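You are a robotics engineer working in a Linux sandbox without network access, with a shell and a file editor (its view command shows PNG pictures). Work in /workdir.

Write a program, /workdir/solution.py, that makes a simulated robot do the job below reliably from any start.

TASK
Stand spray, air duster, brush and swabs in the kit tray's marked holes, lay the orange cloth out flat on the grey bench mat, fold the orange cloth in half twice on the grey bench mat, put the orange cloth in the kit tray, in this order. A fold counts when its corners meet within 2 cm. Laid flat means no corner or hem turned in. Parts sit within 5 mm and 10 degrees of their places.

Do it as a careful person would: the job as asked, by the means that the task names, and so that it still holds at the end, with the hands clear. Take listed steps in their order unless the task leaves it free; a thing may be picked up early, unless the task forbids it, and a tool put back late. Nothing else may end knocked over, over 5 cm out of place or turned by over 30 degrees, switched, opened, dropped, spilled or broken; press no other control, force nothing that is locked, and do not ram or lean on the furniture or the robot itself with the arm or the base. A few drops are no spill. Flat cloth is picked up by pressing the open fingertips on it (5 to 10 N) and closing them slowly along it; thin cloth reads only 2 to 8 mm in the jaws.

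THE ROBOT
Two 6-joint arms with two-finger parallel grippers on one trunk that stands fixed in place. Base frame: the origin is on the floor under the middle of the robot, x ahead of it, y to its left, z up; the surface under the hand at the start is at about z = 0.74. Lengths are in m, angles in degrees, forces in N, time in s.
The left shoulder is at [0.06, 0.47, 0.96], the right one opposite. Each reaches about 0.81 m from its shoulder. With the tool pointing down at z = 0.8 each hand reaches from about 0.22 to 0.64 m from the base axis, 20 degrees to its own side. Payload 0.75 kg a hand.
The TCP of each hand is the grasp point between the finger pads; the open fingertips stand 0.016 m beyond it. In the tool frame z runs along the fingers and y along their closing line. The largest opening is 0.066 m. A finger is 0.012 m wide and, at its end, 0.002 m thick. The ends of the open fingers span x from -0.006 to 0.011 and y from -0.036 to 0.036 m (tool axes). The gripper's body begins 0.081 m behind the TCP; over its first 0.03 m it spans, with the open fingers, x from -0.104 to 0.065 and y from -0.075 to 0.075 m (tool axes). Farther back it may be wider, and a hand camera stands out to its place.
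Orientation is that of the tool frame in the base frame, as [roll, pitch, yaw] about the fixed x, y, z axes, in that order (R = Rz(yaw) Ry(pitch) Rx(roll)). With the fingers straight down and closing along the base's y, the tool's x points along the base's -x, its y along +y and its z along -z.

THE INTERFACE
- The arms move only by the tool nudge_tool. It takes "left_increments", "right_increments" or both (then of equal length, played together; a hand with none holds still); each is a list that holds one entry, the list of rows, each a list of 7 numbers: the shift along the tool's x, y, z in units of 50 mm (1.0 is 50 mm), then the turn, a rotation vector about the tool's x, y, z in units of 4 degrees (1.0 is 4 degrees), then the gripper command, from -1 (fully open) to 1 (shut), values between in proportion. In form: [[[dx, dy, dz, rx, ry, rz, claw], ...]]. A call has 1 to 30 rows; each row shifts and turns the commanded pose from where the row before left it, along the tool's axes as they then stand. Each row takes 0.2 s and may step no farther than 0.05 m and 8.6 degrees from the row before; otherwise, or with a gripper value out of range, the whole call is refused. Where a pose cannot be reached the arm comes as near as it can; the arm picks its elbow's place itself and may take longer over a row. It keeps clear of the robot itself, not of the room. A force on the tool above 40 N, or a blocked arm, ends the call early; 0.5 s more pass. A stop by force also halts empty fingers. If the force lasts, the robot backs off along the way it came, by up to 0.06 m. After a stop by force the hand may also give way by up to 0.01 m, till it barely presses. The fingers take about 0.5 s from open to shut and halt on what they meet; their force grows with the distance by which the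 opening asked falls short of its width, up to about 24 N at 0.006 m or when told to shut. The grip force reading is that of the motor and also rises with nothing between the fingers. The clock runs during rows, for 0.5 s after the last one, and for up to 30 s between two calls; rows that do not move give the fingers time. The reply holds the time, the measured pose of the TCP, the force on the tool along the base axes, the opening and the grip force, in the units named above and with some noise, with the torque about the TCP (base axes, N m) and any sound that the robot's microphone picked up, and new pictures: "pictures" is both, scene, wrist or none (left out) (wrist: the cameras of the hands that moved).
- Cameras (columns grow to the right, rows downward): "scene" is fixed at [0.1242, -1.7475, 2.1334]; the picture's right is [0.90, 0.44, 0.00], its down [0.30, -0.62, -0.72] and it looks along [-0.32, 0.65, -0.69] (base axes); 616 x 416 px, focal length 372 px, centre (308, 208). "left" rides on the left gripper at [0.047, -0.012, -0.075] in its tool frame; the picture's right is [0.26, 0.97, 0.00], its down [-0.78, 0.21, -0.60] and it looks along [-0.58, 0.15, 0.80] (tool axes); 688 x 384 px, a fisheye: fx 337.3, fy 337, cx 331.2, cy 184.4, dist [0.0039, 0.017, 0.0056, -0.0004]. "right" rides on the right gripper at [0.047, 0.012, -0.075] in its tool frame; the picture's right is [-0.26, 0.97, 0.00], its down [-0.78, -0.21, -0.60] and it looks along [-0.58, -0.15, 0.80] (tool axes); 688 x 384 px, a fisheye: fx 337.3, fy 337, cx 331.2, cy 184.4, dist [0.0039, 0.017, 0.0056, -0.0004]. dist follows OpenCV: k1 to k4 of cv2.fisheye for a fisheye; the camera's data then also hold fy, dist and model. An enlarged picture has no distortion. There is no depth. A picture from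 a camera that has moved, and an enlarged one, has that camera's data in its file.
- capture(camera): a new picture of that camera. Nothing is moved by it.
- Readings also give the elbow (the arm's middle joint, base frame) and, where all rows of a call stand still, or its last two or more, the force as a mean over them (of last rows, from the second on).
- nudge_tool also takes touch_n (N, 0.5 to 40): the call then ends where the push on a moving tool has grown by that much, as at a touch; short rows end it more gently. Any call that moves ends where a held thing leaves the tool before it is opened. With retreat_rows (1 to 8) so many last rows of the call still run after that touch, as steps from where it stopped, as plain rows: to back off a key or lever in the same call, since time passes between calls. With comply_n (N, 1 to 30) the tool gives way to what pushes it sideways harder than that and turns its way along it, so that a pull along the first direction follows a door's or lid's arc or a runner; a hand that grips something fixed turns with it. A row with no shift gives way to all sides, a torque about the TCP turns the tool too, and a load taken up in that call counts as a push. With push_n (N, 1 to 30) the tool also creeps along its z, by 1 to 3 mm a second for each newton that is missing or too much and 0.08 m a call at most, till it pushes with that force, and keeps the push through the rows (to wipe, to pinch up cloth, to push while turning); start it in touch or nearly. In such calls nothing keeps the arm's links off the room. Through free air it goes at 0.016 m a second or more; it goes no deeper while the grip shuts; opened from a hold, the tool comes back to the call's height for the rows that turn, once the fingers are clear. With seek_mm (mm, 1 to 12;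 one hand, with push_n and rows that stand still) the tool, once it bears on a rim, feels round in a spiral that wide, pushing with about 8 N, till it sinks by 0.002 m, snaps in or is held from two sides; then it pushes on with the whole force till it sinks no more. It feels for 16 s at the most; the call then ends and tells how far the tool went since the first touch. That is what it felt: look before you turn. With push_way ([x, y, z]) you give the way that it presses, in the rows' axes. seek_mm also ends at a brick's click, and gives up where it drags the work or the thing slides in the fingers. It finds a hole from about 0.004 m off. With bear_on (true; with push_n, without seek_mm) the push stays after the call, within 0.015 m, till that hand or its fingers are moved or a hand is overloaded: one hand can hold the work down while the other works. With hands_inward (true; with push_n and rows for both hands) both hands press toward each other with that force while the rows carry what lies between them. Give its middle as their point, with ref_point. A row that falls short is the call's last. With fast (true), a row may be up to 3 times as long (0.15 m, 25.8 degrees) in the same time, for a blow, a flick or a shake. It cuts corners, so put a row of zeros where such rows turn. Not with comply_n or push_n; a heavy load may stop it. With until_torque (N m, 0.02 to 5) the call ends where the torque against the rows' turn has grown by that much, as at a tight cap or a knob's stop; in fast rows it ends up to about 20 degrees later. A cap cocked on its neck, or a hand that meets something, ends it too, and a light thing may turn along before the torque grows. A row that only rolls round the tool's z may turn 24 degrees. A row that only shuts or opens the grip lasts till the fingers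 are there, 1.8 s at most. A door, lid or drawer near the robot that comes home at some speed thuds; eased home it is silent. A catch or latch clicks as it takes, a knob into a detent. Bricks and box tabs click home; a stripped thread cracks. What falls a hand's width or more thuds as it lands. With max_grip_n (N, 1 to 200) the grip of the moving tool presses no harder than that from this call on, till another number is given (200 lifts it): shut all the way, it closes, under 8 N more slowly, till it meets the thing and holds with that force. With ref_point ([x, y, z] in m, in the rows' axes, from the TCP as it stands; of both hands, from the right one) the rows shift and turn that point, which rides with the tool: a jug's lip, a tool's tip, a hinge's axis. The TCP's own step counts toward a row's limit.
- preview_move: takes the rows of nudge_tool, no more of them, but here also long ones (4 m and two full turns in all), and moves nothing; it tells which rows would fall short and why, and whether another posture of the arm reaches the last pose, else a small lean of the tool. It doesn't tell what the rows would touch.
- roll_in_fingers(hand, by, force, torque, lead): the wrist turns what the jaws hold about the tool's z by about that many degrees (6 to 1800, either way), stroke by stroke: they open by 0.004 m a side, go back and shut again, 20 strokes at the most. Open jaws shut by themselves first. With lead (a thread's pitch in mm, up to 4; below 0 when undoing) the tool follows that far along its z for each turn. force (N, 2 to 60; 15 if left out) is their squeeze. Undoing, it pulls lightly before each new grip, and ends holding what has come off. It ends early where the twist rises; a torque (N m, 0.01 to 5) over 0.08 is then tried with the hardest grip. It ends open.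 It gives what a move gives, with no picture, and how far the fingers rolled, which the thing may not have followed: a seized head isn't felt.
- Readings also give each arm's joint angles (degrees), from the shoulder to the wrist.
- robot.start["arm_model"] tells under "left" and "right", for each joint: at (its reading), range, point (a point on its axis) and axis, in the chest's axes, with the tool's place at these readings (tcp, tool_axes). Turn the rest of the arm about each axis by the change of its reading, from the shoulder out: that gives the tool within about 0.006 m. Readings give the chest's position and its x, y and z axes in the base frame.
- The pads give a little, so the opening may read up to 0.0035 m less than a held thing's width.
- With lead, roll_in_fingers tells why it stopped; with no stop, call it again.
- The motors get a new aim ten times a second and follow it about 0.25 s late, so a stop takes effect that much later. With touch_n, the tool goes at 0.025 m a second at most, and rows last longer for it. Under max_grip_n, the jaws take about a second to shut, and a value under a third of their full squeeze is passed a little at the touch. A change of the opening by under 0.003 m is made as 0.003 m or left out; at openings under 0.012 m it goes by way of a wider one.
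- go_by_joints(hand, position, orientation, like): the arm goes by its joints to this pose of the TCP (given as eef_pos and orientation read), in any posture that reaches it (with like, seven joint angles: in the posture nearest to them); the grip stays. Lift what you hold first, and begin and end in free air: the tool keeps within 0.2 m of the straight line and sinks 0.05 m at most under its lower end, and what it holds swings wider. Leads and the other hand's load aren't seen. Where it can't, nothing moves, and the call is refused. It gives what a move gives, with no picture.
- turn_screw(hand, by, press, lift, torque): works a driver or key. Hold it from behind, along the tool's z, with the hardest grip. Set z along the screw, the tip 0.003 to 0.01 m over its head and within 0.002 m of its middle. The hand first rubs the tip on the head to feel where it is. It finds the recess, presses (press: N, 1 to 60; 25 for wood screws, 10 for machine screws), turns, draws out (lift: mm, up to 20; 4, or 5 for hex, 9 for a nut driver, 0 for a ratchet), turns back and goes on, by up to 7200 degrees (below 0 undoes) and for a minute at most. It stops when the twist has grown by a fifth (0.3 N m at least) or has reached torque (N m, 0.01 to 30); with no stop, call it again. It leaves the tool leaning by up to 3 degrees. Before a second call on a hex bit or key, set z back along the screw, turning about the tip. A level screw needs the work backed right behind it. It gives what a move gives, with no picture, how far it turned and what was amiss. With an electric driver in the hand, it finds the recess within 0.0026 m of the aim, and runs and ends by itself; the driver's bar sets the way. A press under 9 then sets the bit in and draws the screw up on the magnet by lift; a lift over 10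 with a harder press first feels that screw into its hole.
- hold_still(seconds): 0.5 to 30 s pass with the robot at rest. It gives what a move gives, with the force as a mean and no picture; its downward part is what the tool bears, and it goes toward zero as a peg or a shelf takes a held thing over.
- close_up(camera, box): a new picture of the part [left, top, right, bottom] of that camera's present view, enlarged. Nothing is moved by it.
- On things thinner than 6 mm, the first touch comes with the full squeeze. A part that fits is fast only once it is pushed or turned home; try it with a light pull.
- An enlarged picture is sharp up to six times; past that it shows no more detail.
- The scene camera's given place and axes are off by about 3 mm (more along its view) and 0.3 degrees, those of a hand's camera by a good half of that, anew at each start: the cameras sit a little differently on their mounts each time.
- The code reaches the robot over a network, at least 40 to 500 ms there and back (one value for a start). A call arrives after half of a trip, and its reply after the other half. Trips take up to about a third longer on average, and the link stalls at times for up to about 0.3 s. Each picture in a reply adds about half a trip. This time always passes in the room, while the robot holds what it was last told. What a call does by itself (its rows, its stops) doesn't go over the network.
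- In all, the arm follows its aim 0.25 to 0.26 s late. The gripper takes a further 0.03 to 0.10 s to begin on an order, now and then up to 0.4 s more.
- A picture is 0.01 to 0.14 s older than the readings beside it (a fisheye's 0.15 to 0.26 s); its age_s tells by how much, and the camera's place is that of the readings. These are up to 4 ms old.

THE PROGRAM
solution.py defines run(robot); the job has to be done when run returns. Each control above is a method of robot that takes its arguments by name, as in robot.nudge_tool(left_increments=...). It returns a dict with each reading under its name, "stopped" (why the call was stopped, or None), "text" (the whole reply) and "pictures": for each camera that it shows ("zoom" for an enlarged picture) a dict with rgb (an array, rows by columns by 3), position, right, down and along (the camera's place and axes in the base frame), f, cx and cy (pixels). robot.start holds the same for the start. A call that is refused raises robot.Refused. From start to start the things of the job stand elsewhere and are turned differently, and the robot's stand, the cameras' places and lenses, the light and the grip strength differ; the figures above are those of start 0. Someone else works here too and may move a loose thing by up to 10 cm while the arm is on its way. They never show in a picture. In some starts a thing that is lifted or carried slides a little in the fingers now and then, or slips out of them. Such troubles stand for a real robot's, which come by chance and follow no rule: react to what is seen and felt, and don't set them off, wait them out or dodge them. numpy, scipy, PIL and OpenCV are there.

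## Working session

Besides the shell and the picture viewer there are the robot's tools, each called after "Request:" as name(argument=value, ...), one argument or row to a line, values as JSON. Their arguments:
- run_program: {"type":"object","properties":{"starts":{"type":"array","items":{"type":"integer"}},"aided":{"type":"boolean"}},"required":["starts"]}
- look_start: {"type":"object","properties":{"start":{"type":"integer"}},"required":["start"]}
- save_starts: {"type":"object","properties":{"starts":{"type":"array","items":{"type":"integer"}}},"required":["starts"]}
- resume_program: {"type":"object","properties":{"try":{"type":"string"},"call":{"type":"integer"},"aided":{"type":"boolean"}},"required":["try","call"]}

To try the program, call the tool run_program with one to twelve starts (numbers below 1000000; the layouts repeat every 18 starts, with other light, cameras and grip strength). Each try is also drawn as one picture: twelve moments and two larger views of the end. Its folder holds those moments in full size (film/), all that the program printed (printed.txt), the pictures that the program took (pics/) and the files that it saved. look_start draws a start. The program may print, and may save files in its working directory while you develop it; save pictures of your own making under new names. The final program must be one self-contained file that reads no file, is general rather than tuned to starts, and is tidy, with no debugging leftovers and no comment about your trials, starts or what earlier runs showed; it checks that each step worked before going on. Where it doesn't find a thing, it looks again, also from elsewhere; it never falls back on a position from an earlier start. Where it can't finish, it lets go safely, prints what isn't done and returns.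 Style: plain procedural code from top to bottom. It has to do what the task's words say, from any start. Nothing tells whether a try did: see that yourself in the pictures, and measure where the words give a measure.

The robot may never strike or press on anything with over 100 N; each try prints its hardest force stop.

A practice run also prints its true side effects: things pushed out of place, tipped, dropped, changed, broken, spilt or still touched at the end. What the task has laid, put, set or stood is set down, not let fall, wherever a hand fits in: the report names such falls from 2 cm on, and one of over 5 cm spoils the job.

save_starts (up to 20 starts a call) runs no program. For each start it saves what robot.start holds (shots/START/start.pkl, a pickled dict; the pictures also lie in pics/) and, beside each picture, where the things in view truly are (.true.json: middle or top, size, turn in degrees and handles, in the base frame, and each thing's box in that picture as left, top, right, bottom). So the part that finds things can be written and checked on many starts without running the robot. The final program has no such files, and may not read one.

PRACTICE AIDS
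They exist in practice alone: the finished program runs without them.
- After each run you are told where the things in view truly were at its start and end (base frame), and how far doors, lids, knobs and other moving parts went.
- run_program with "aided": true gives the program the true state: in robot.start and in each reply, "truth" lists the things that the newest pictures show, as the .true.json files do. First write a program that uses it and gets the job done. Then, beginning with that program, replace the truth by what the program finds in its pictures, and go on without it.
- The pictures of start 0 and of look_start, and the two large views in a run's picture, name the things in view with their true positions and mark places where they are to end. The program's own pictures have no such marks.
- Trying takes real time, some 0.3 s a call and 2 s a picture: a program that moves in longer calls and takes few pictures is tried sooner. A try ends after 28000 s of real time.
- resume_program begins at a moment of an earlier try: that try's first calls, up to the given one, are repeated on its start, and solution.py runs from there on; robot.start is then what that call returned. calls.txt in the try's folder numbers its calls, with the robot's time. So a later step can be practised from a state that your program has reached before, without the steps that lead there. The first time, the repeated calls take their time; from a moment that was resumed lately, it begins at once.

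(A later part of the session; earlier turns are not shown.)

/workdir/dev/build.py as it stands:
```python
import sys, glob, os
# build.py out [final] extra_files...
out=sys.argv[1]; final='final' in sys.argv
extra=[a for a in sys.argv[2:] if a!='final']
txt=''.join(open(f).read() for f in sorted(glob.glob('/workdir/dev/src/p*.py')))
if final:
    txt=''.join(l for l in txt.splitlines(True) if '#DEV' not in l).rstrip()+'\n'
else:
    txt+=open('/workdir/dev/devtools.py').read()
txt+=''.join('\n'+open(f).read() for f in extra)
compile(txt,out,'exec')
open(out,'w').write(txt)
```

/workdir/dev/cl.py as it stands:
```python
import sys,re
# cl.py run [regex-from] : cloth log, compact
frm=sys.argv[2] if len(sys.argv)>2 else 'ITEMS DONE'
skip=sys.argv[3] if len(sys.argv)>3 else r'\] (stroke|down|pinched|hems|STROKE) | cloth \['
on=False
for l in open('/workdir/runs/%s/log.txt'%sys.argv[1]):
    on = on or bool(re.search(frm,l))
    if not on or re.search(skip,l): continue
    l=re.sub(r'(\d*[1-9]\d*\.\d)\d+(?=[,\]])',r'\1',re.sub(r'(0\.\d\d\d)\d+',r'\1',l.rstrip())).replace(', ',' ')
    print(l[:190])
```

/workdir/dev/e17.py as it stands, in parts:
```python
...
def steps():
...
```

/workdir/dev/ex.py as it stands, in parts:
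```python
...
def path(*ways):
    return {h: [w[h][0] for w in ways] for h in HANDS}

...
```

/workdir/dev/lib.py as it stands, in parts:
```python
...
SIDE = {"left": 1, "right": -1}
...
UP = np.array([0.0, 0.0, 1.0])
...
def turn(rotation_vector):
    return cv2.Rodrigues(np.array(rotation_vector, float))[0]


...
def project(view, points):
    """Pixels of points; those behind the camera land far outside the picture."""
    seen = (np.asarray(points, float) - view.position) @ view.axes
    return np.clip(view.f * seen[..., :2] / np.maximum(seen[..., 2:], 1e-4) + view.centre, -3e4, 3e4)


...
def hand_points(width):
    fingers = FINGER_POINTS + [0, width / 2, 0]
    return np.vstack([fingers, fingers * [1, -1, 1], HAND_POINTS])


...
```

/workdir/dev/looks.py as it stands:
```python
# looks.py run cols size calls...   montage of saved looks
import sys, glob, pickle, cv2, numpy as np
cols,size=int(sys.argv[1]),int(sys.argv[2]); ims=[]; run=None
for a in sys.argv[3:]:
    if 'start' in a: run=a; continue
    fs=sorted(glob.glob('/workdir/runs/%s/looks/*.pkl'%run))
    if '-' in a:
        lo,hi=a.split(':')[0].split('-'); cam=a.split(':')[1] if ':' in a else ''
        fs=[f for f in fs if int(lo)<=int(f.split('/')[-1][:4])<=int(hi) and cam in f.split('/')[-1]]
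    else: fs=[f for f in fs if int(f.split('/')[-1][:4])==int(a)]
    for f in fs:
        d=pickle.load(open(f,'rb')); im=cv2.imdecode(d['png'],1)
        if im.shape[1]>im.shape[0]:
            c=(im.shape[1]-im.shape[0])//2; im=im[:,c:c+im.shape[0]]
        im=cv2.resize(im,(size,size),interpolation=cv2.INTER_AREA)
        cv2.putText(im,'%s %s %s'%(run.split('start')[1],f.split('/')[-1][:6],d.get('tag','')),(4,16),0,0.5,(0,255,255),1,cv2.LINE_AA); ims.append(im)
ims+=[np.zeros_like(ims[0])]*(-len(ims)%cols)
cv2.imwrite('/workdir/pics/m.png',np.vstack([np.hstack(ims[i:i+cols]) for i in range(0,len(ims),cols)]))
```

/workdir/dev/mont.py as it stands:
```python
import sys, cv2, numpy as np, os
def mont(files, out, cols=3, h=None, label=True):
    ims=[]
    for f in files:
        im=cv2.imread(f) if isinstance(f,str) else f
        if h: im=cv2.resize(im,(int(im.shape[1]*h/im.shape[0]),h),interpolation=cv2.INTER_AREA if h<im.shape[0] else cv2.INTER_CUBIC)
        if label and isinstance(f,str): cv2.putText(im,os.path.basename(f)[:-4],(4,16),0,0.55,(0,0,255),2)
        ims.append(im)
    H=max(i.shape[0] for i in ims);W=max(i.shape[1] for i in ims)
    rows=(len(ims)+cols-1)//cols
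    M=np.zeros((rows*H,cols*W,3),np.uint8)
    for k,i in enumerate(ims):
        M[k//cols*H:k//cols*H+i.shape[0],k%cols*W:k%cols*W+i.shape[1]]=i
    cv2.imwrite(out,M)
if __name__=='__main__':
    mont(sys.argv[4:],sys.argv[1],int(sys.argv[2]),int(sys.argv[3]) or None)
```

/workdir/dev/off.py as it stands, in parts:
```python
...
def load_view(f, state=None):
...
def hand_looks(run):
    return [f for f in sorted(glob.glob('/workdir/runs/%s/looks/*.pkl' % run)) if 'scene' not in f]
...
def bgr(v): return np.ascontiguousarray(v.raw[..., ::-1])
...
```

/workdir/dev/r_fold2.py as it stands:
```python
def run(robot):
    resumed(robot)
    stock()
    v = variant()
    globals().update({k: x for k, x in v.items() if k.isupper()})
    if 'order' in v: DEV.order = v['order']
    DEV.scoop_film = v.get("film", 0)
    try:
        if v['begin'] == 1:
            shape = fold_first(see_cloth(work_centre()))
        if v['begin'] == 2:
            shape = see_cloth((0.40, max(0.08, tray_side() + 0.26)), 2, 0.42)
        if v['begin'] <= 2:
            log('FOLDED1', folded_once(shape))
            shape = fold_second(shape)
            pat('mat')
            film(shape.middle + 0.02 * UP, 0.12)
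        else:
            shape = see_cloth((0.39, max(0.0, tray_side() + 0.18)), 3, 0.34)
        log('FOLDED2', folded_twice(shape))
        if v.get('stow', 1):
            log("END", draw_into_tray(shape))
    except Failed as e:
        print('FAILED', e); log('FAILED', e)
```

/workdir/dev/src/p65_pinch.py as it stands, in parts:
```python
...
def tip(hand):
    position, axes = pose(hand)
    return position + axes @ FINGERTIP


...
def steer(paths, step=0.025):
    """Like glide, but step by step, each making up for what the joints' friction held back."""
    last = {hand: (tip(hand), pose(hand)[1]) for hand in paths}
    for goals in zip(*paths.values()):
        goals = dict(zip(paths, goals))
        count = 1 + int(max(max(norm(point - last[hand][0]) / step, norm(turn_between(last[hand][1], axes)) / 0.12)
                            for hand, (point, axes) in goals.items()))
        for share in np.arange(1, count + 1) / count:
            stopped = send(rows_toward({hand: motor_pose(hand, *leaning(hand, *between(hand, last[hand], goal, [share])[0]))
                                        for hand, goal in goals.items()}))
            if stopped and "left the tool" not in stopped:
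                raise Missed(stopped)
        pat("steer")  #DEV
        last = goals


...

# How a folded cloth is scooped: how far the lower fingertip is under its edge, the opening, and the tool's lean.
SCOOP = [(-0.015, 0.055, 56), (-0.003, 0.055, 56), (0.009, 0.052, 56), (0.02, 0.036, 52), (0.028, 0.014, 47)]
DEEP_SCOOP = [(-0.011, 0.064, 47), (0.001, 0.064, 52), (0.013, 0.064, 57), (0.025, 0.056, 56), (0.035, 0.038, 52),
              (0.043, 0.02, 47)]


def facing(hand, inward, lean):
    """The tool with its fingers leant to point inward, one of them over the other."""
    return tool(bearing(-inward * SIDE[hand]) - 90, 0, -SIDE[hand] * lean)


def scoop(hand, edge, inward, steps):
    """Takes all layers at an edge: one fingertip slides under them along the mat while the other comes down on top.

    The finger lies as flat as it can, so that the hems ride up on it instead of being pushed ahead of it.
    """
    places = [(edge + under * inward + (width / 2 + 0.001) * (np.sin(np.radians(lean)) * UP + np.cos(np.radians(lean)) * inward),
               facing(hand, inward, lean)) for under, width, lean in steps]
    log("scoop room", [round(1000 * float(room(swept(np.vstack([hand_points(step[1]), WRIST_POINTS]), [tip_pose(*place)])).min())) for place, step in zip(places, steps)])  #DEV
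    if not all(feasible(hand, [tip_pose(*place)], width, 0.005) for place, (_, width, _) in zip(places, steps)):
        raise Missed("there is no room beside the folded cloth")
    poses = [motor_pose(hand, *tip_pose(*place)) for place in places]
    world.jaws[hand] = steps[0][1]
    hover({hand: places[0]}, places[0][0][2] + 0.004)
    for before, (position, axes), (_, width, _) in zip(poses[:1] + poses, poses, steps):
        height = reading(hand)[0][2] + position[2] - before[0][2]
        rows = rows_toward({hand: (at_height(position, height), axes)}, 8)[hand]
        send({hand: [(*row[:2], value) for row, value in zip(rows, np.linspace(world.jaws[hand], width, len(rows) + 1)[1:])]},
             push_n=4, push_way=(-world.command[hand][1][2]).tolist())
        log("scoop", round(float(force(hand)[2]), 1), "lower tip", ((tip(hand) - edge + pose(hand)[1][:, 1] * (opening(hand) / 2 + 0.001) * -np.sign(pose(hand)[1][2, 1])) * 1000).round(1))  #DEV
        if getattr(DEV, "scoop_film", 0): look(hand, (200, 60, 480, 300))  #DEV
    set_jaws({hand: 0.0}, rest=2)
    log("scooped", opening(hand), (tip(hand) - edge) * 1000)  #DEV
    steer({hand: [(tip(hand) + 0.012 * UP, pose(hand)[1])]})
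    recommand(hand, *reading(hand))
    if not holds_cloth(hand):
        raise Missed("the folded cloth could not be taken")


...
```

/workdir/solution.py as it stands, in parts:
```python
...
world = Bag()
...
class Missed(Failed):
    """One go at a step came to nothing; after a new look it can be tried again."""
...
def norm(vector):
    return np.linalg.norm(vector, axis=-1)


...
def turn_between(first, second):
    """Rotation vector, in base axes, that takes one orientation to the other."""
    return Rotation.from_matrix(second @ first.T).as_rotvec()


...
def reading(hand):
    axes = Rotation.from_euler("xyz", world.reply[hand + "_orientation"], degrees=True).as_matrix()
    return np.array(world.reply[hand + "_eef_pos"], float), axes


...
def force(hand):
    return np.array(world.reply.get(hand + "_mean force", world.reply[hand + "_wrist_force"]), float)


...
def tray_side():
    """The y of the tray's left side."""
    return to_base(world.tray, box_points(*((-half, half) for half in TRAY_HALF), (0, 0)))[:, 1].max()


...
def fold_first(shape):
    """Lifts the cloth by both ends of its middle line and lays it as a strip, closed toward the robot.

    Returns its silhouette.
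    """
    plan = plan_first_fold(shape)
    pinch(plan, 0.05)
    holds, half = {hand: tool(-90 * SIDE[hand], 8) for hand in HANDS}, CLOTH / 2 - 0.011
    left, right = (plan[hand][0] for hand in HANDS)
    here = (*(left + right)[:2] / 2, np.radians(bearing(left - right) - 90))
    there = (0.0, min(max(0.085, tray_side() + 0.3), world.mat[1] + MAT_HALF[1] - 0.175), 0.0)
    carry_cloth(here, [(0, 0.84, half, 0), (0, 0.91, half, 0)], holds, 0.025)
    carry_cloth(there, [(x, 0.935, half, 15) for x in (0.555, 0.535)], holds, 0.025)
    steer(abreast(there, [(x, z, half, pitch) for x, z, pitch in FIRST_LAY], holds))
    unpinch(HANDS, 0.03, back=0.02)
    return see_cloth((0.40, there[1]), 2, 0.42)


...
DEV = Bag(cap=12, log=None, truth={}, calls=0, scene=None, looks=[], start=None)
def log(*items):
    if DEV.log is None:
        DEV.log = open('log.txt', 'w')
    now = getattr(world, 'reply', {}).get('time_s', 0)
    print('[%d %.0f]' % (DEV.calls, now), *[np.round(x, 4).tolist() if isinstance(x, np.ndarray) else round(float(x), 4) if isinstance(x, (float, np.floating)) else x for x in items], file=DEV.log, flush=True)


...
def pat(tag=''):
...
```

View /workdir/pics/m.png

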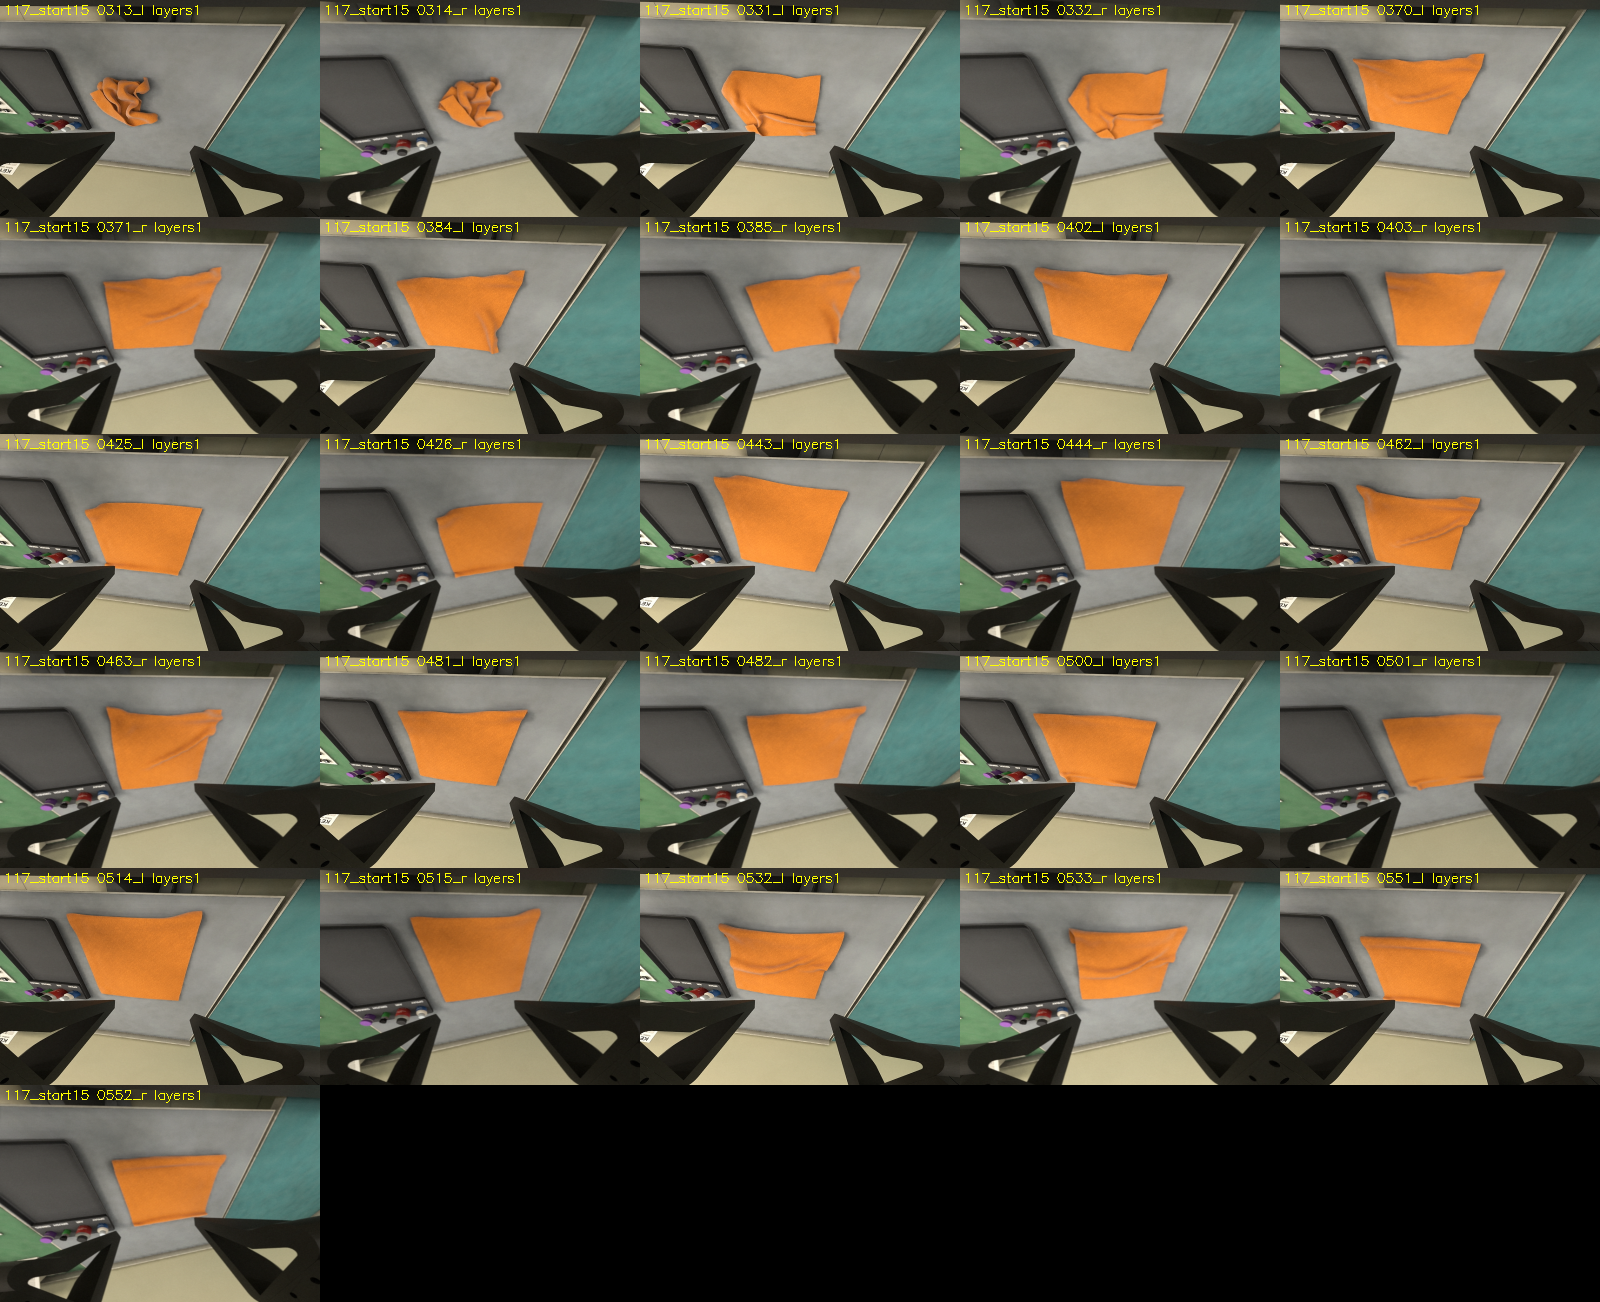

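```bash
cd /workdir; python3 - <<'EOF'
import re
p='dev/src/p65_pinch.py'; s=open(p).read()
s=s.replace('''            if stopped and "left the tool" not in stopped:
                raise Missed(stopped)
        pat("steer")''','''            log("lag", [(((world.command[hand][0] - reading(hand)[0]) * 1000).round().tolist(), round(float(np.degrees(norm(turn_between(reading(hand)[1], world.command[hand][1])))), 1), force(hand).tolist(), (tip(hand) * 1000).round().tolist()) for hand in goals]) if getattr(DEV, "lag", 0) else 0  #DEV
            if stopped and "left the tool" not in stopped:
                raise Missed(stopped)
        pat("steer")''')
open(p,'w').write(s)
p='dev/r_fold2.py'; s=open(p).read()
s=s.replace("max(0.08, tray_side() + 0.26)","max(0.085, tray_side() + 0.3)").replace("max(0.0, tray_side() + 0.18)","max(0.005, tray_side() + 0.22)")
s=s.replace('''    DEV.scoop_film''','''    DEV.lag = v.get("lag", 0)
    DEV.scoop_film''')
open(p,'w').write(s)
EOF
printf "%s\n" "dict(begin=3,film=1,lag=1,order=[1,2,3,0])" "dict(begin=3,film=1,lag=1,order=[1,2,3,0])" > dev/queue.txt; python3 dev/build.py solution.py dev/r_fold2.py
```

```text
(no output)
```

Request:
resume_program(
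  try="117_start9",
  call=401,
  aided=true,
)

```text
start 9: the program ran to its end; ended at 567 s after 33 calls; force stops 0; side effects: kit cloth is still touched; picture: runs/118_start9/film.png
truly, at the start (base frame, m): screen spray bottle middle [0.466, 0.182, 0.795], turned -77.0 degrees; air duster can middle [0.426, 0.121, 0.802], turned -93.0 degrees; keyboard brush middle [0.298, 0.14, 0.788], turned -81.0 degrees; swab tube middle [0.715, 0.263, 0.783], turned -104.0 degrees; orange cloth middle [0.527, -0.023, 0.759], its own corners [[0.425, -0.002, 0.769], [0.529, -0.041, 0.743], [0.587, -0.159, 0.743], [0.575, 0.112, 0.743]], 35% lying open; grey bench mat top [0.584, -0.048, 0.74], turned -90.0 degrees; kit tray top [0.415, -0.29, 0.744], turned -90.0 degrees; kit tray middle [0.455, -0.29, 0.757], turned -90.0 degrees
truly, at the end (base frame, m): screen spray bottle middle [0.571, -0.212, 0.799], turned -11.0 degrees; air duster can middle [0.571, -0.269, 0.806], turned -60.0 degrees; keyboard brush middle [0.571, -0.322, 0.792], turned -72.0 degrees; swab tube middle [0.572, -0.37, 0.787], turned -163.0 degrees; orange cloth middle [0.407, -0.062, 0.769], its own corners [[0.45, -0.109, 0.835], [0.429, -0.123, 0.786], [0.415, -0.126, 0.825], [0.445, -0.137, 0.837]], 21% lying open; grey bench mat top [0.584, -0.048, 0.74], turned -90.0 degrees; kit tray top [0.415, -0.29, 0.744], turned -90.0 degrees; kit tray middle [0.455, -0.29, 0.757], turned -90.0 degrees
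FAILED stopped in row 1 (right hand): the arm was blocked; the commanded pose is now the measured one
```

Request:
resume_program(
  try="117_start16",
  call=404,
  aided=true,
)

```text
start 16: the program ran to its end; ended at 577 s after 53 calls; force stops 0; side effects: none; picture: runs/119_start16/film.png
truly, at the start (base frame, m): screen spray bottle middle [0.397, 0.301, 0.795], turned -101.0 degrees; air duster can middle [0.396, 0.239, 0.802], turned 99.0 degrees; keyboard brush middle [0.376, 0.172, 0.788], turned -50.0 degrees; swab tube middle [0.233, 0.231, 0.783], turned 39.0 degrees; orange cloth middle [0.414, 0.042, 0.759], its own corners [[0.312, 0.064, 0.768], [0.415, 0.025, 0.743], [0.481, -0.082, 0.745], [0.461, 0.175, 0.743]], 35% lying open; grey bench mat top [0.484, 0.002, 0.74], turned -90.0 degrees; kit tray top [0.315, -0.24, 0.744], turned -90.0 degrees; kit tray middle [0.355, -0.24, 0.757], turned -90.0 degrees; key cap middle [0.315, -0.477, 0.757], turned -90.0 degrees; key cap middle [0.355, -0.477, 0.757], turned -90.0 degrees; key cap middle [0.275, -0.477, 0.757], turned 0.0 degrees; key cap middle [0.395, -0.477, 0.757], turned -90.0 degrees
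truly, at the end (base frame, m): screen spray bottle middle [0.473, -0.163, 0.799], turned 166.0 degrees; air duster can middle [0.471, -0.217, 0.806], turned 29.0 degrees; keyboard brush middle [0.471, -0.273, 0.792], turned -38.0 degrees; swab tube middle [0.47, -0.322, 0.787], turned 33.0 degrees; orange cloth middle [0.319, -0.216, 0.758], its own corners [[0.388, -0.302, 0.762], [0.408, -0.109, 0.752], [0.388, -0.311, 0.747], [0.387, -0.323, 0.756]], 33% lying open; grey bench mat top [0.484, 0.002, 0.74], turned -90.0 degrees; kit tray top [0.315, -0.24, 0.744], turned -90.0 degrees; kit tray middle [0.355, -0.24, 0.757], turned -90.0 degrees; key cap middle [0.275, -0.477, 0.757], turned 0.0 degrees; key cap middle [0.315, -0.477, 0.757], turned -90.0 degrees; key cap middle [0.355, -0.477, 0.757], turned -90.0 degrees; key cap middle [0.395, -0.477, 0.757], turned -90.0 degrees; key cap middle [0.275, -0.515, 0.757], turned -90.0 degrees; key cap middle [0.315, -0.515, 0.757], turned -90.0 degrees; key cap middle [0.355, -0.515, 0.757], turned 0.0 degrees; key cap middle [0.435, -0.477, 0.757], turned -90.0 degrees
```

```bash
cd /workdir; for r in 118_start9 119_start16; do python3 dev/cl.py $r FOLDED2 'TRUE| cloth \[' | sed 's/tips \[\[[0-9 -]*\]//' | cut -c1-130; done
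```

```text
[5 534] FOLDED2 True
[6 536] scoop room [24 32 41 51 58 62]
[10 543] scoop 5.7 lower tip [0.3 -12.3 0.4]
[12 546] scoop 7.6 lower tip [5.9 -2.7 0.7]
[14 548] scoop 1.9 lower tip [5.0 8.0 0.8]
[16 550] scoop 5.0 lower tip [-1.6 23.3 0.6]
[18 553] scoop 6.0 lower tip [-9.8 39.8 0.6]
[20 556] scoop 9.1 lower tip [-8.9 47.2 0.4]
[22 558] scooped 0.011 [-9.4 55.9 7.7]
[23 558] lag [([4.0 3.0 13.0] 1.5 [1.4 0.9 3.0] [422.0 19.0 751.0])]
[23 558] PAT steer K [467 -11 774] x [-23 1 16 5] y [8 -16 -6 14] z [3 35 47 52] SPREAD 41 0.25 0.792  [422 19 751]]
[24 559] PAT scooped K [467 -10 774] x [-23 2 17 4] y [8 -15 -6 14] z [3 35 48 52] SPREAD 41 0.25 0.792  [422 19 751]]
[25 560] lag [([4.0 -2.0 6.0] 1.6 [2.1 4.0 4.6] [419.0 14.0 750.0])]
[26 561] lag [([10.0 -2.0 15.0] 1.6 [0.0 3.5 2.6] [417.0 6.0 754.0])]
[26 561] PAT steer K [463 -16 786] x [-20 1 16 3] y [0 -14 -2 17] z [12 51 61 61] SPREAD 36 0.24 0.801  [417 6 754]]
[27 562] lag [([10.0 2.0 23.0] 2.5 [3.4 4.5 -2.5] [427.0 -23.0 764.0])]
[28 563] lag [([16.0 -3.0 25.0] 3.3 [1.8 4.6 -4.8] [423.0 -39.0 780.0])]
[29 564] lag [([27.0 -12.0 30.0] 5.1 [-0.7 6.2 -7.4] [421.0 -58.0 787.0])]
[30 565] lag [([45.0 -27.0 35.0] 7.3 [-4.1 10.8 -12.3] [417.0 -77.0 795.0])]
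[31 566] lag [([65.0 -43.0 59.0] 11.0 [-3.3 19.3 -17.3] [418.0 -99.0 786.0])]
[32 566] STOP stopped in row 1 (right hand): the arm was blocked; the commanded pose is now the measured one
[32 567] lag [([0.0 0.0 0.0] 0.0 [-2.0 0.3 -0.1] [412.0 -95.0 786.0])]
[32 567] FAILED stopped in row 1 (right hand): the arm was blocked; the commanded pose is now the measured one
[5 517] FOLDED2 True
[6 520] scoop room [10 16 25 35 41 46]
[10 527] scoop 4.3 lower tip [2.8 -9.5 -1.4]
[12 530] scoop 4.5 lower tip [7.0 -2.1 -1.4]
[14 532] scoop 6.1 lower tip [5.4 5.7 -1.3]
[16 535] scoop 1.6 lower tip [-9.0 29.3 -1.3]
[18 538] scoop 6.6 lower tip [-1.6 37.8 -1.3]
[20 540] scoop 10.6 lower tip [6.5 42.9 -1.8]
[22 542] scooped 0.007 [8.2 51.2 6.7]
[23 543] lag [([1.0 5.0 16.0] 1.5 [3.1 4.7 0.2] [415.0 49.0 747.0])]
[23 543] PAT steer K [463 16 757] x [-14 6 4 3] y [5 -4 -10 10] z [3 8 23 34] SPREAD 24 0.26 0.778  [415 49 747]]
[24 544] PAT scooped K [463 16 757] x [-14 6 4 3] y [6 -4 -10 9] z [3 8 23 33] SPREAD 24 0.26 0.778  [415 49 747]]
[25 545] lag [([0.0 0.0 7.0] 1.2 [1.2 3.4 3.7] [412.0 43.0 746.0])]
[26 546] lag [([4.0 5.0 18.0] 2.1 [0.6 2.3 1.7] [404.0 31.0 749.0])]
[26 546] PAT steer K [454 3 764] x [-9 6 3 0] y [10 -6 -12 7] z [3 20 35 38] SPREAD 24 0.25 0.788  [404 31 749]]
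[27 547] lag [([6.0 4.0 21.0] 2.5 [3.6 3.9 -1.2] [394.0 18.0 766.0])]
[28 548] lag [([6.0 2.0 20.0] 2.5 [3.1 2.5 -1.8] [386.0 -3.0 780.0])]
[29 549] lag [([6.0 2.0 19.0] 2.3 [2.2 3.7 -1.9] [376.0 -26.0 791.0])]
[30 550] lag [([6.0 2.0 17.0] 2.2 [1.7 3.6 -2.9] [364.0 -47.0 802.0])]
[31 551] lag [([5.0 2.0 15.0] 2.1 [1.9 2.6 -0.7] [354.0 -69.0 812.0])]
[32 552] lag [([5.0 1.0 13.0] 2.1 [1.9 1.5 -2.0] [343.0 -88.0 822.0])]
[32 552] PAT steer K [402 -96 817] x [52 -21 -20 -12] y [105 -44 -45 -17] z [3 82 106 116] SPREAD 165 0.28 0.86  [343 -88 822]]
[33 553] lag [([3.0 1.0 11.0] 1.3 [2.3 2.4 -2.3] [341.0 -112.0 825.0])]
[34 554] lag [([1.0 1.0 10.0] 1.1 [2.0 1.8 -2.4] [337.0 -135.0 826.0])]
[35 555] lag [([0.0 1.0 11.0] 1.6 [2.3 2.6 -1.9] [332.0 -156.0 827.0])]
[36 556] lag [([0.0 -0.0 10.0] 1.9 [2.2 2.1 -2.3] [328.0 -178.0 831.0])]
[36 556] PAT steer K [390 -170 823] x [38 -12 -14 -11] y [126 -50 -52 -23] z [3 93 113 123] SPREAD 185 0.29 0.868  [328 -178 831]]
[37 557] lag [([2.0 0.0 10.0] 1.8 [2.8 2.2 -2.0] [327.0 -202.0 827.0])]
[38 558] lag [([2.0 -0.0 8.0] 1.9 [2.3 2.0 -1.9] [329.0 -222.0 825.0])]
[39 559] lag [([-1.0 -1.0 5.0] 1.8 [1.4 1.1 -1.0] [334.0 -244.0 823.0])]
[39 559] PAT steer K [394 -224 818] x [20 -4 -6 -9] y [136 -52 -56 -29] z [3 87 108 116] SPREAD 192 0.3 0.86  [334 -244 823]]
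[40 560] lag [([-0.0 0.0 0.0] 0.9 [1.2 0.2 0.8] [332.0 -258.0 813.0])]
[41 561] lag [([2.0 -1.0 -0.0] 0.9 [0.5 -0.7 2.4] [332.0 -268.0 796.0])]
[41 561] PAT steer K [393 -246 799] x [17 -3 -6 -9] y [139 -52 -57 -29] z [10 59 80 88] SPREAD 197 0.31 0.833  [332 -268 796]]
[42 562] lag [([1.0 -0.0 1.0] 1.2 [-0.2 -0.1 1.1] [335.0 -269.0 779.0])]
[43 563] lag [([1.0 1.0 0.0] 1.3 [-0.2 0.3 1.1] [335.0 -269.0 766.0])]
[43 563] PAT steer K [393 -248 776] x [17 -4 -5 -7] y [141 -56 -59 -27] z [12 25 47 60] SPREAD 201 0.31 0.803  [335 -269 766]]
[45 570] PAT opened K [395 -258 760] x [15 -6 -6 -4] y [151 -51 -61 -39] z [12 8 28 31] SPREAD 213 0.33 0.79  [334 -270 764]]
[46 571] lag [([3.0 1.0 7.0] 0.9 [2.1 0.8 -2.3] [334.0 -283.0 768.0])]
[47 572] lag [([2.0 2.0 7.0] 1.1 [2.3 1.3 -2.6] [337.0 -297.0 783.0])]
[48 573] lag [([3.0 1.0 6.0] 0.9 [2.5 0.9 -2.4] [337.0 -310.0 794.0])]
[49 574] lag [([6.0 0.0 8.0] 1.2 [0.7 0.8 -3.0] [336.0 -324.0 801.0])]
[49 574] PAT steer K [396 -259 754] x [14 -5 -5 -5] y [152 -50 -62 -41] z [12 7 16 22] SPREAD 215 0.33 0.784  [336 -324 801]]
[49 574] PAT off K [396 -259 754] x [14 -5 -5 -5] y [152 -50 -62 -41] z [12 7 16 22] SPREAD 215 0.33 0.784  [336 -324 801]]
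[52 577] SEEN cover 0.34 mid [324 -209] sides [130 250 147 172] diag [274 222] bends [73 73 69 14] dent 3 bulge 30 turn 2 PART
[52 577] PAT end K [396 -259 754] x [14 -5 -5 -5] y [152 -50 -62 -41] z [12 7 16 22] SPREAD 215 0.33 0.784  [277 -289 1030]]
[52 577] END False
```

```bash
cd /workdir; ls runs/118_start9/film runs/118_start9/pics | head -40; python3 dev/looks.py 4 400 119_start16 10-21 118_start9 14 18
```

```text
runs/118_start9/film:
00_0s.png
01_32s.png
02_61s.png
03_86s.png
04_112s.png
05_141s.png
06_190s.png
07_240s.png
08_298s.png
09_375s.png
10_489s.png
11_567s.png

runs/118_start9/pics:
446_zoom.json
446_zoom.png
447_scene.json
447_scene.png
451_zoom.json
451_zoom.png
452_zoom.json
452_zoom.png
458_zoom.json
458_zoom.png
460_zoom.json
460_zoom.png
462_zoom.json
462_zoom.png
464_zoom.json
464_zoom.png
466_zoom.json
466_zoom.png
468_zoom.json
468_zoom.png
```

View /workdir/runs/118_start9/film.png

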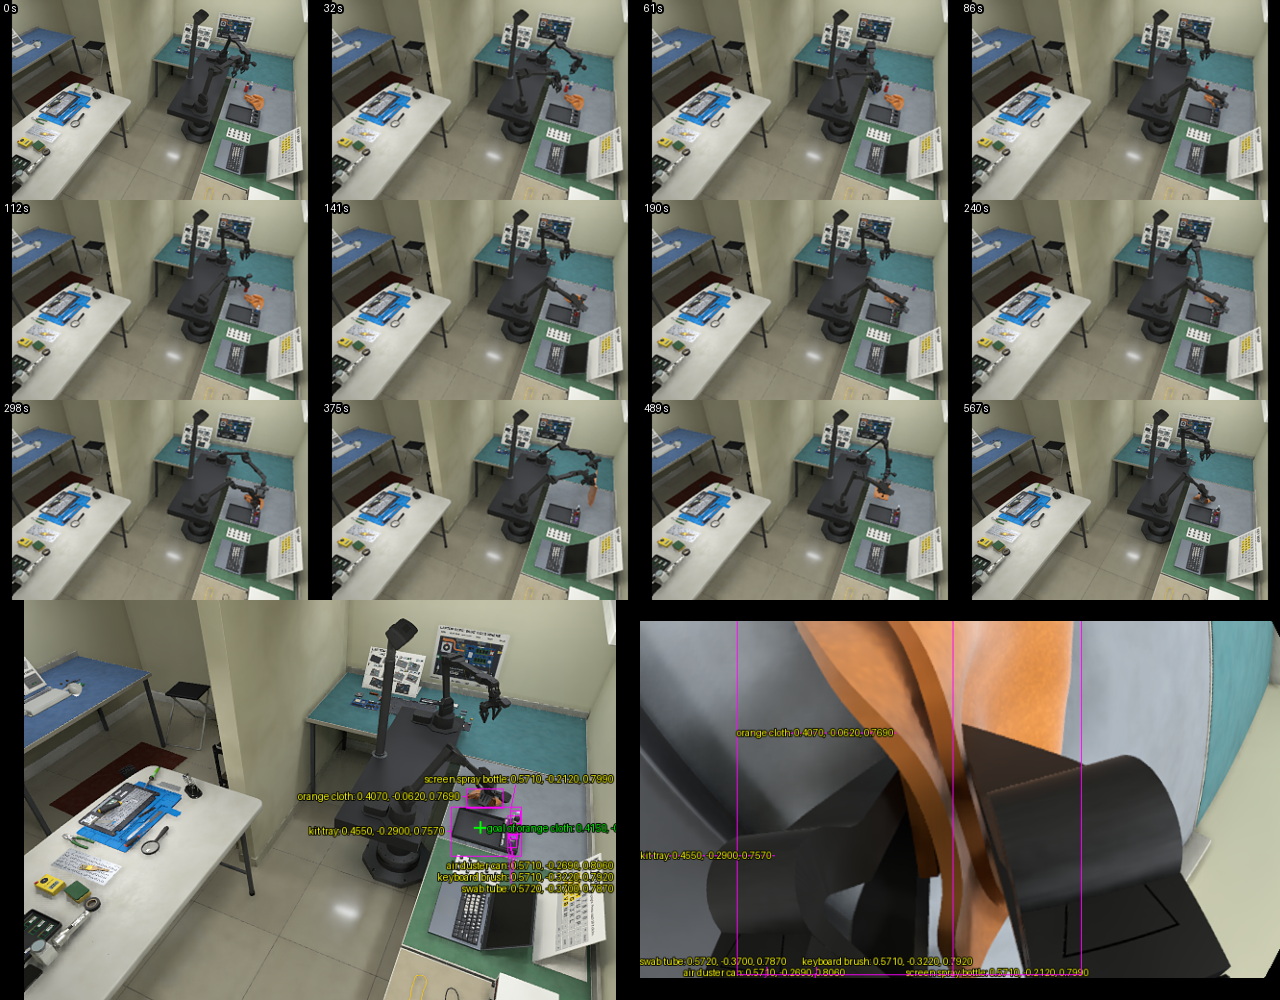

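View /workdir/pics/m.png

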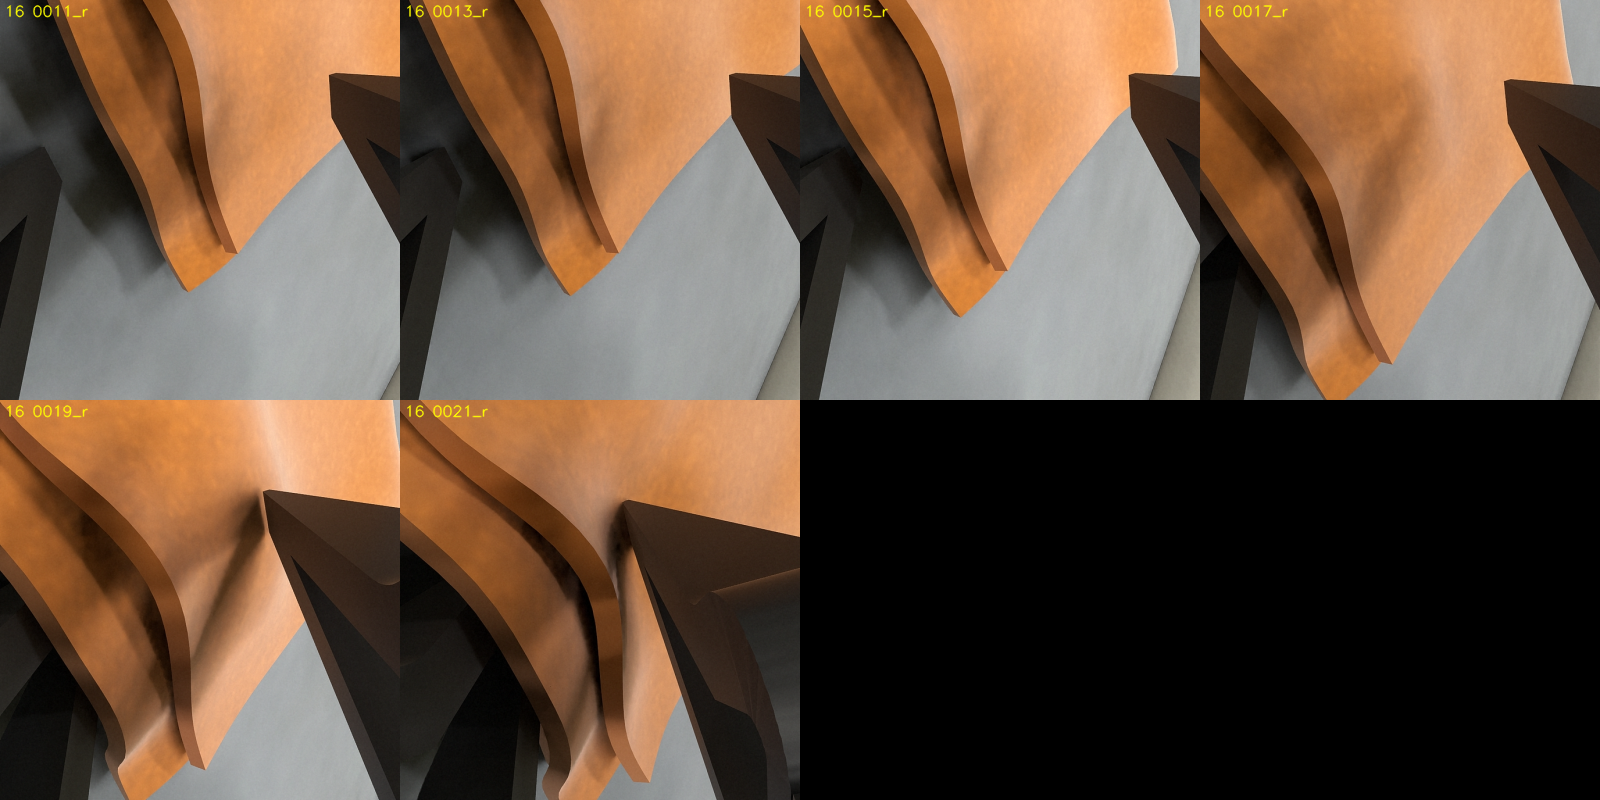

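```bash
cd /workdir; awk '/FLAT/{f=1} f' runs/117_start9/log.txt | cut -c1-260 | head -14; cd dev; cat > t_n.py <<'EOF'
from off import *
ims=[]
for run,calls in (('117_start9',(360,361,400,401,438,439)),('117_start3',(331,332))):
    for f in hand_looks(run):
        if int(os.path.basename(f)[:4]) in calls:
            v=load_view(f); c=project(v,np.array([[.34,-.03,.745]]))[0].astype(int)
            im=cv2.copyMakeBorder(bgr(v),100,100,100,100,cv2.BORDER_CONSTANT)[c[1]+20:c[1]+180,c[0]+20:c[0]+180]
            im=cv2.resize(im,(400,400),interpolation=cv2.INTER_CUBIC); cv2.putText(im,run[4:]+' '+v.name,(4,16),0,.5,(0,255,255),1); ims.append(im)
cv2.imwrite('/workdir/pics/m.png',np.vstack([np.hstack(ims[:4]),np.hstack(ims[4:8])]))
EOF
python3 t_n.py
```

```text
[328 421] FLAT
[335 432] down [('left', array([ 0.75  , -0.7387,  4.8642]), np.float64(8.2)), ('right', array([0.4679, 0.7161, 2.3671]), np.float64(11.7))]
[336 432] STOP stopped in row 3 (right hand): the held thing left the tool; the commanded pose is now the measured one
[338 441] pinched [0.0038, 0.0038]
[339 443] carried [0.0038, 0.0038] [[437, 186, 897], [420, -99, 897]] ([[421, 200, 755], [409, -113, 755], [421, -112, 756], [448, 199, 752]], 0.08, 0.912)
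[340 446] carried [0.0038, 0.0035] [[534, 264, 926], [530, -20, 934]] ([[515, 273, 783], [507, -39, 796], [517, -38, 796], [531, 275, 781]], 0.09, 0.949)
[342 448] PAT steer K [518, 122, 749] x [-10, -3, 7, 7] y [154, -154, -156, 157] z [11, 5, 8, 11] SPREAD 312 0.08 0.908 tips [[519, 264, 895], [517, -23, 889]]
[350 456] PAT steer K [516, 122, 744] x [-6, -4, 6, 4] y [156, -154, -158, 157] z [3, 3, 7, 5] SPREAD 315 0.44 0.799 tips [[392, 269, 777], [392, -23, 785]]
[352 458] PAT steer K [494, 121, 745] x [-4, -4, 2, 6] y [158, -156, -159, 157] z [3, 3, 8, 6] SPREAD 318 0.49 0.77 tips [[358, 268, 756], [356, -25, 757]]
[354 460] PAT steer K [470, 122, 746] x [-2, 0, 1, 0] y [158, -156, -158, 157] z [3, 3, 8, 8] SPREAD 317 0.5 0.761 tips [[326, 268, 748], [330, -26, 746]]
[355 460] TEXT left hand out of reach, approached as far as the arm can: row 1 (row 1: the arm can't take that pose from this posture; short by 0.0 m and 4.0 degrees)
[361 473] SEEN cover 0.51 mid [395, 121] sides [140, 317, 154, 314] diag [349, 347] bends [75, 70, 71, 73] dent 0 bulge 10 turn 1 
[361 473]   TRUE 0.51 top 0.762 sides [315, 2, 315, 2] diag [316, 314] [[464, 281, 743], [469, -34, 743], [471, -35, 748], [466, 280, 748]] 
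[361 473] FOLDED1 True
```

View /workdir/pics/m.png

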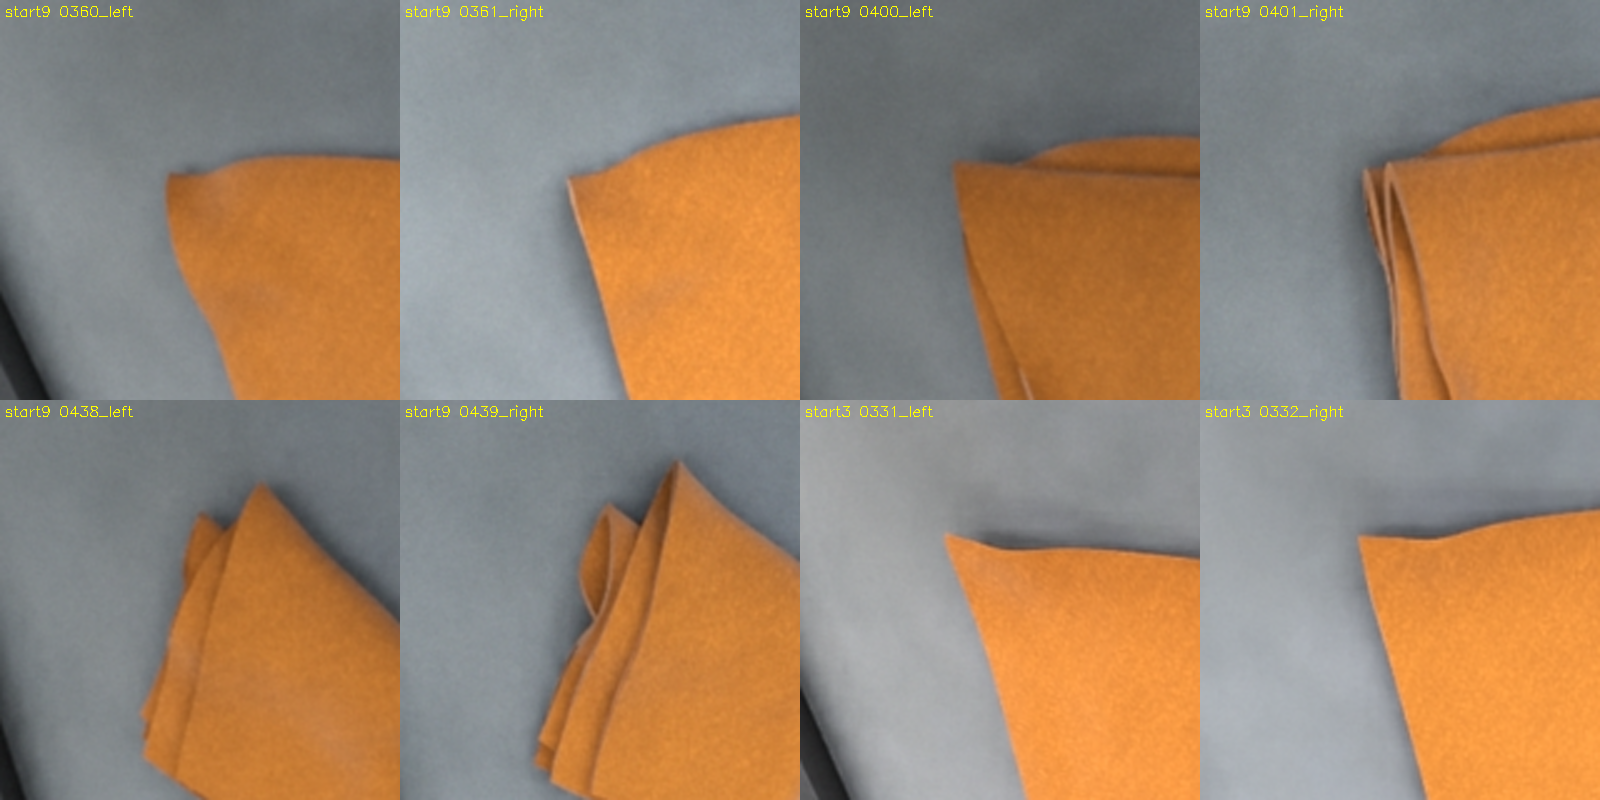

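```bash
cd /workdir
python3 - <<'EOF'
p='dev/src/p65_pinch.py'; s=open(p).read()
s=s.replace('''# How a folded cloth is scooped: how far the lower fingertip is under its edge, the opening, and the tool's lean.
SCOOP = [(-0.015, 0.055, 56), (-0.003, 0.055, 56), (0.009, 0.052, 56), (0.02, 0.036, 52), (0.028, 0.014, 47)]
DEEP_SCOOP = [(-0.011, 0.064, 47), (0.001, 0.064, 52), (0.013, 0.064, 57), (0.025, 0.056, 56), (0.035, 0.038, 52),
              (0.043, 0.02, 47)]
''','''# How a folded cloth is scooped: how far the lower fingertip is under its edge and how far along it, the opening,
# and the tool's lean.
SCOOP = [(-0.015, 0, 0.055, 56), (-0.003, 0, 0.055, 56), (0.009, 0, 0.052, 56), (0.02, 0, 0.036, 52), (0.028, 0, 0.014, 47)]
DEEP_SCOOP = [(-0.011, -0.065, 0.064, 47), (0.003, -0.06, 0.064, 53), (0.012, -0.044, 0.064, 57), (0.021, -0.027, 0.064, 57),
              (0.03, -0.011, 0.056, 56), (0.038, -0.002, 0.038, 52), (0.044, 0, 0.02, 47)]
''')
s=s.replace('''    places = [(edge + under * inward + (width / 2 + 0.001) * (np.sin(np.radians(lean)) * UP + np.cos(np.radians(lean)) * inward),
               facing(hand, inward, lean)) for under, width, lean in steps]
''','''    along = np.cross(UP, inward) * SIDE[hand]
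    places = [(edge + under * inward + aside * along + (width / 2 + 0.001) * turn(along * np.radians(lean) * -SIDE[hand]) @ inward,
               facing(hand, inward, lean)) for under, aside, width, lean in steps]
''')
s=s.replace("hand_points(step[1])","hand_points(step[2])").replace("for place, (_, width, _) in zip(places, steps)","for place, (*_, width, _) in zip(places, steps)")
s=s.replace("world.jaws[hand] = steps[0][1]","world.jaws[hand] = steps[0][2]").replace("(position, axes), (_, width, _) in zip(poses[:1]","(position, axes), (*_, width, _) in zip(poses[:1]")
s=s.replace("push_n=4, push_way","push_n=SCOOP_PUSH, push_way").replace("def facing(","SCOOP_PUSH = 3\n\n\ndef facing(")
open(p,'w').write(s)
EOF
cd dev; python3 - <<'EOF'
from off import *
for hand,inward in (('left',np.array([0,-1.,0])),('right',np.array([0,1.,0]))):
    along=np.cross(UP,inward)*SIDE[hand]; print(along, turn(along*np.radians(56)*-SIDE[hand])@inward)
EOF
```

```text
[ 1.  0. -0.] [ 0.     -0.5592  0.829 ]
[ 1. -0. -0.] [0.     0.5592 0.829 ]
```

```bash
cd /workdir; printf "%s\n" "dict(begin=3,film=1,order=[1,2,3,0])" > dev/queue.txt; python3 dev/build.py solution.py dev/r_fold2.py
```

```text
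(no output)
```

Request:
resume_program(
  try="117_start16",
  call=404,
  aided=true,
)

```text
start 16: the program ran to its end; ended at 577 s after 56 calls; force stops 0; side effects: none; picture: runs/120_start16/film.png
truly, at the start (base frame, m): screen spray bottle middle [0.397, 0.301, 0.795], turned -101.0 degrees; air duster can middle [0.396, 0.239, 0.802], turned 99.0 degrees; keyboard brush middle [0.376, 0.172, 0.788], turned -50.0 degrees; swab tube middle [0.233, 0.231, 0.783], turned 39.0 degrees; orange cloth middle [0.414, 0.042, 0.759], its own corners [[0.312, 0.064, 0.768], [0.415, 0.025, 0.743], [0.481, -0.082, 0.745], [0.461, 0.175, 0.743]], 35% lying open; grey bench mat top [0.484, 0.002, 0.74], turned -90.0 degrees; kit tray top [0.315, -0.24, 0.744], turned -90.0 degrees; kit tray middle [0.355, -0.24, 0.757], turned -90.0 degrees; key cap middle [0.315, -0.477, 0.757], turned -90.0 degrees; key cap middle [0.355, -0.477, 0.757], turned -90.0 degrees; key cap middle [0.275, -0.477, 0.757], turned 0.0 degrees; key cap middle [0.395, -0.477, 0.757], turned -90.0 degrees
truly, at the end (base frame, m): screen spray bottle middle [0.473, -0.163, 0.799], turned 166.0 degrees; air duster can middle [0.471, -0.217, 0.806], turned 29.0 degrees; keyboard brush middle [0.471, -0.273, 0.792], turned -38.0 degrees; swab tube middle [0.47, -0.322, 0.787], turned 33.0 degrees; orange cloth middle [0.306, -0.241, 0.758], its own corners [[0.376, -0.304, 0.768], [0.376, -0.313, 0.747], [0.384, -0.314, 0.752], [0.38, -0.321, 0.763]], 26% lying open; grey bench mat top [0.484, 0.002, 0.74], turned -90.0 degrees; kit tray top [0.315, -0.24, 0.744], turned -90.0 degrees; kit tray middle [0.355, -0.24, 0.757], turned -90.0 degrees; key cap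 middle [0.275, -0.477, 0.757], turned 0.0 degrees; key cap middle [0.315, -0.477, 0.757], turned -90.0 degrees; key cap middle [0.355, -0.477, 0.757], turned -90.0 degrees; key cap middle [0.395, -0.477, 0.757], turned -90.0 degrees; key cap middle [0.275, -0.515, 0.757], turned -90.0 degrees; key cap middle [0.315, -0.515, 0.757], turned -90.0 degrees; key cap middle [0.355, -0.515, 0.757], turned 0.0 degrees; key cap middle [0.435, -0.477, 0.757], turned -90.0 degrees
```

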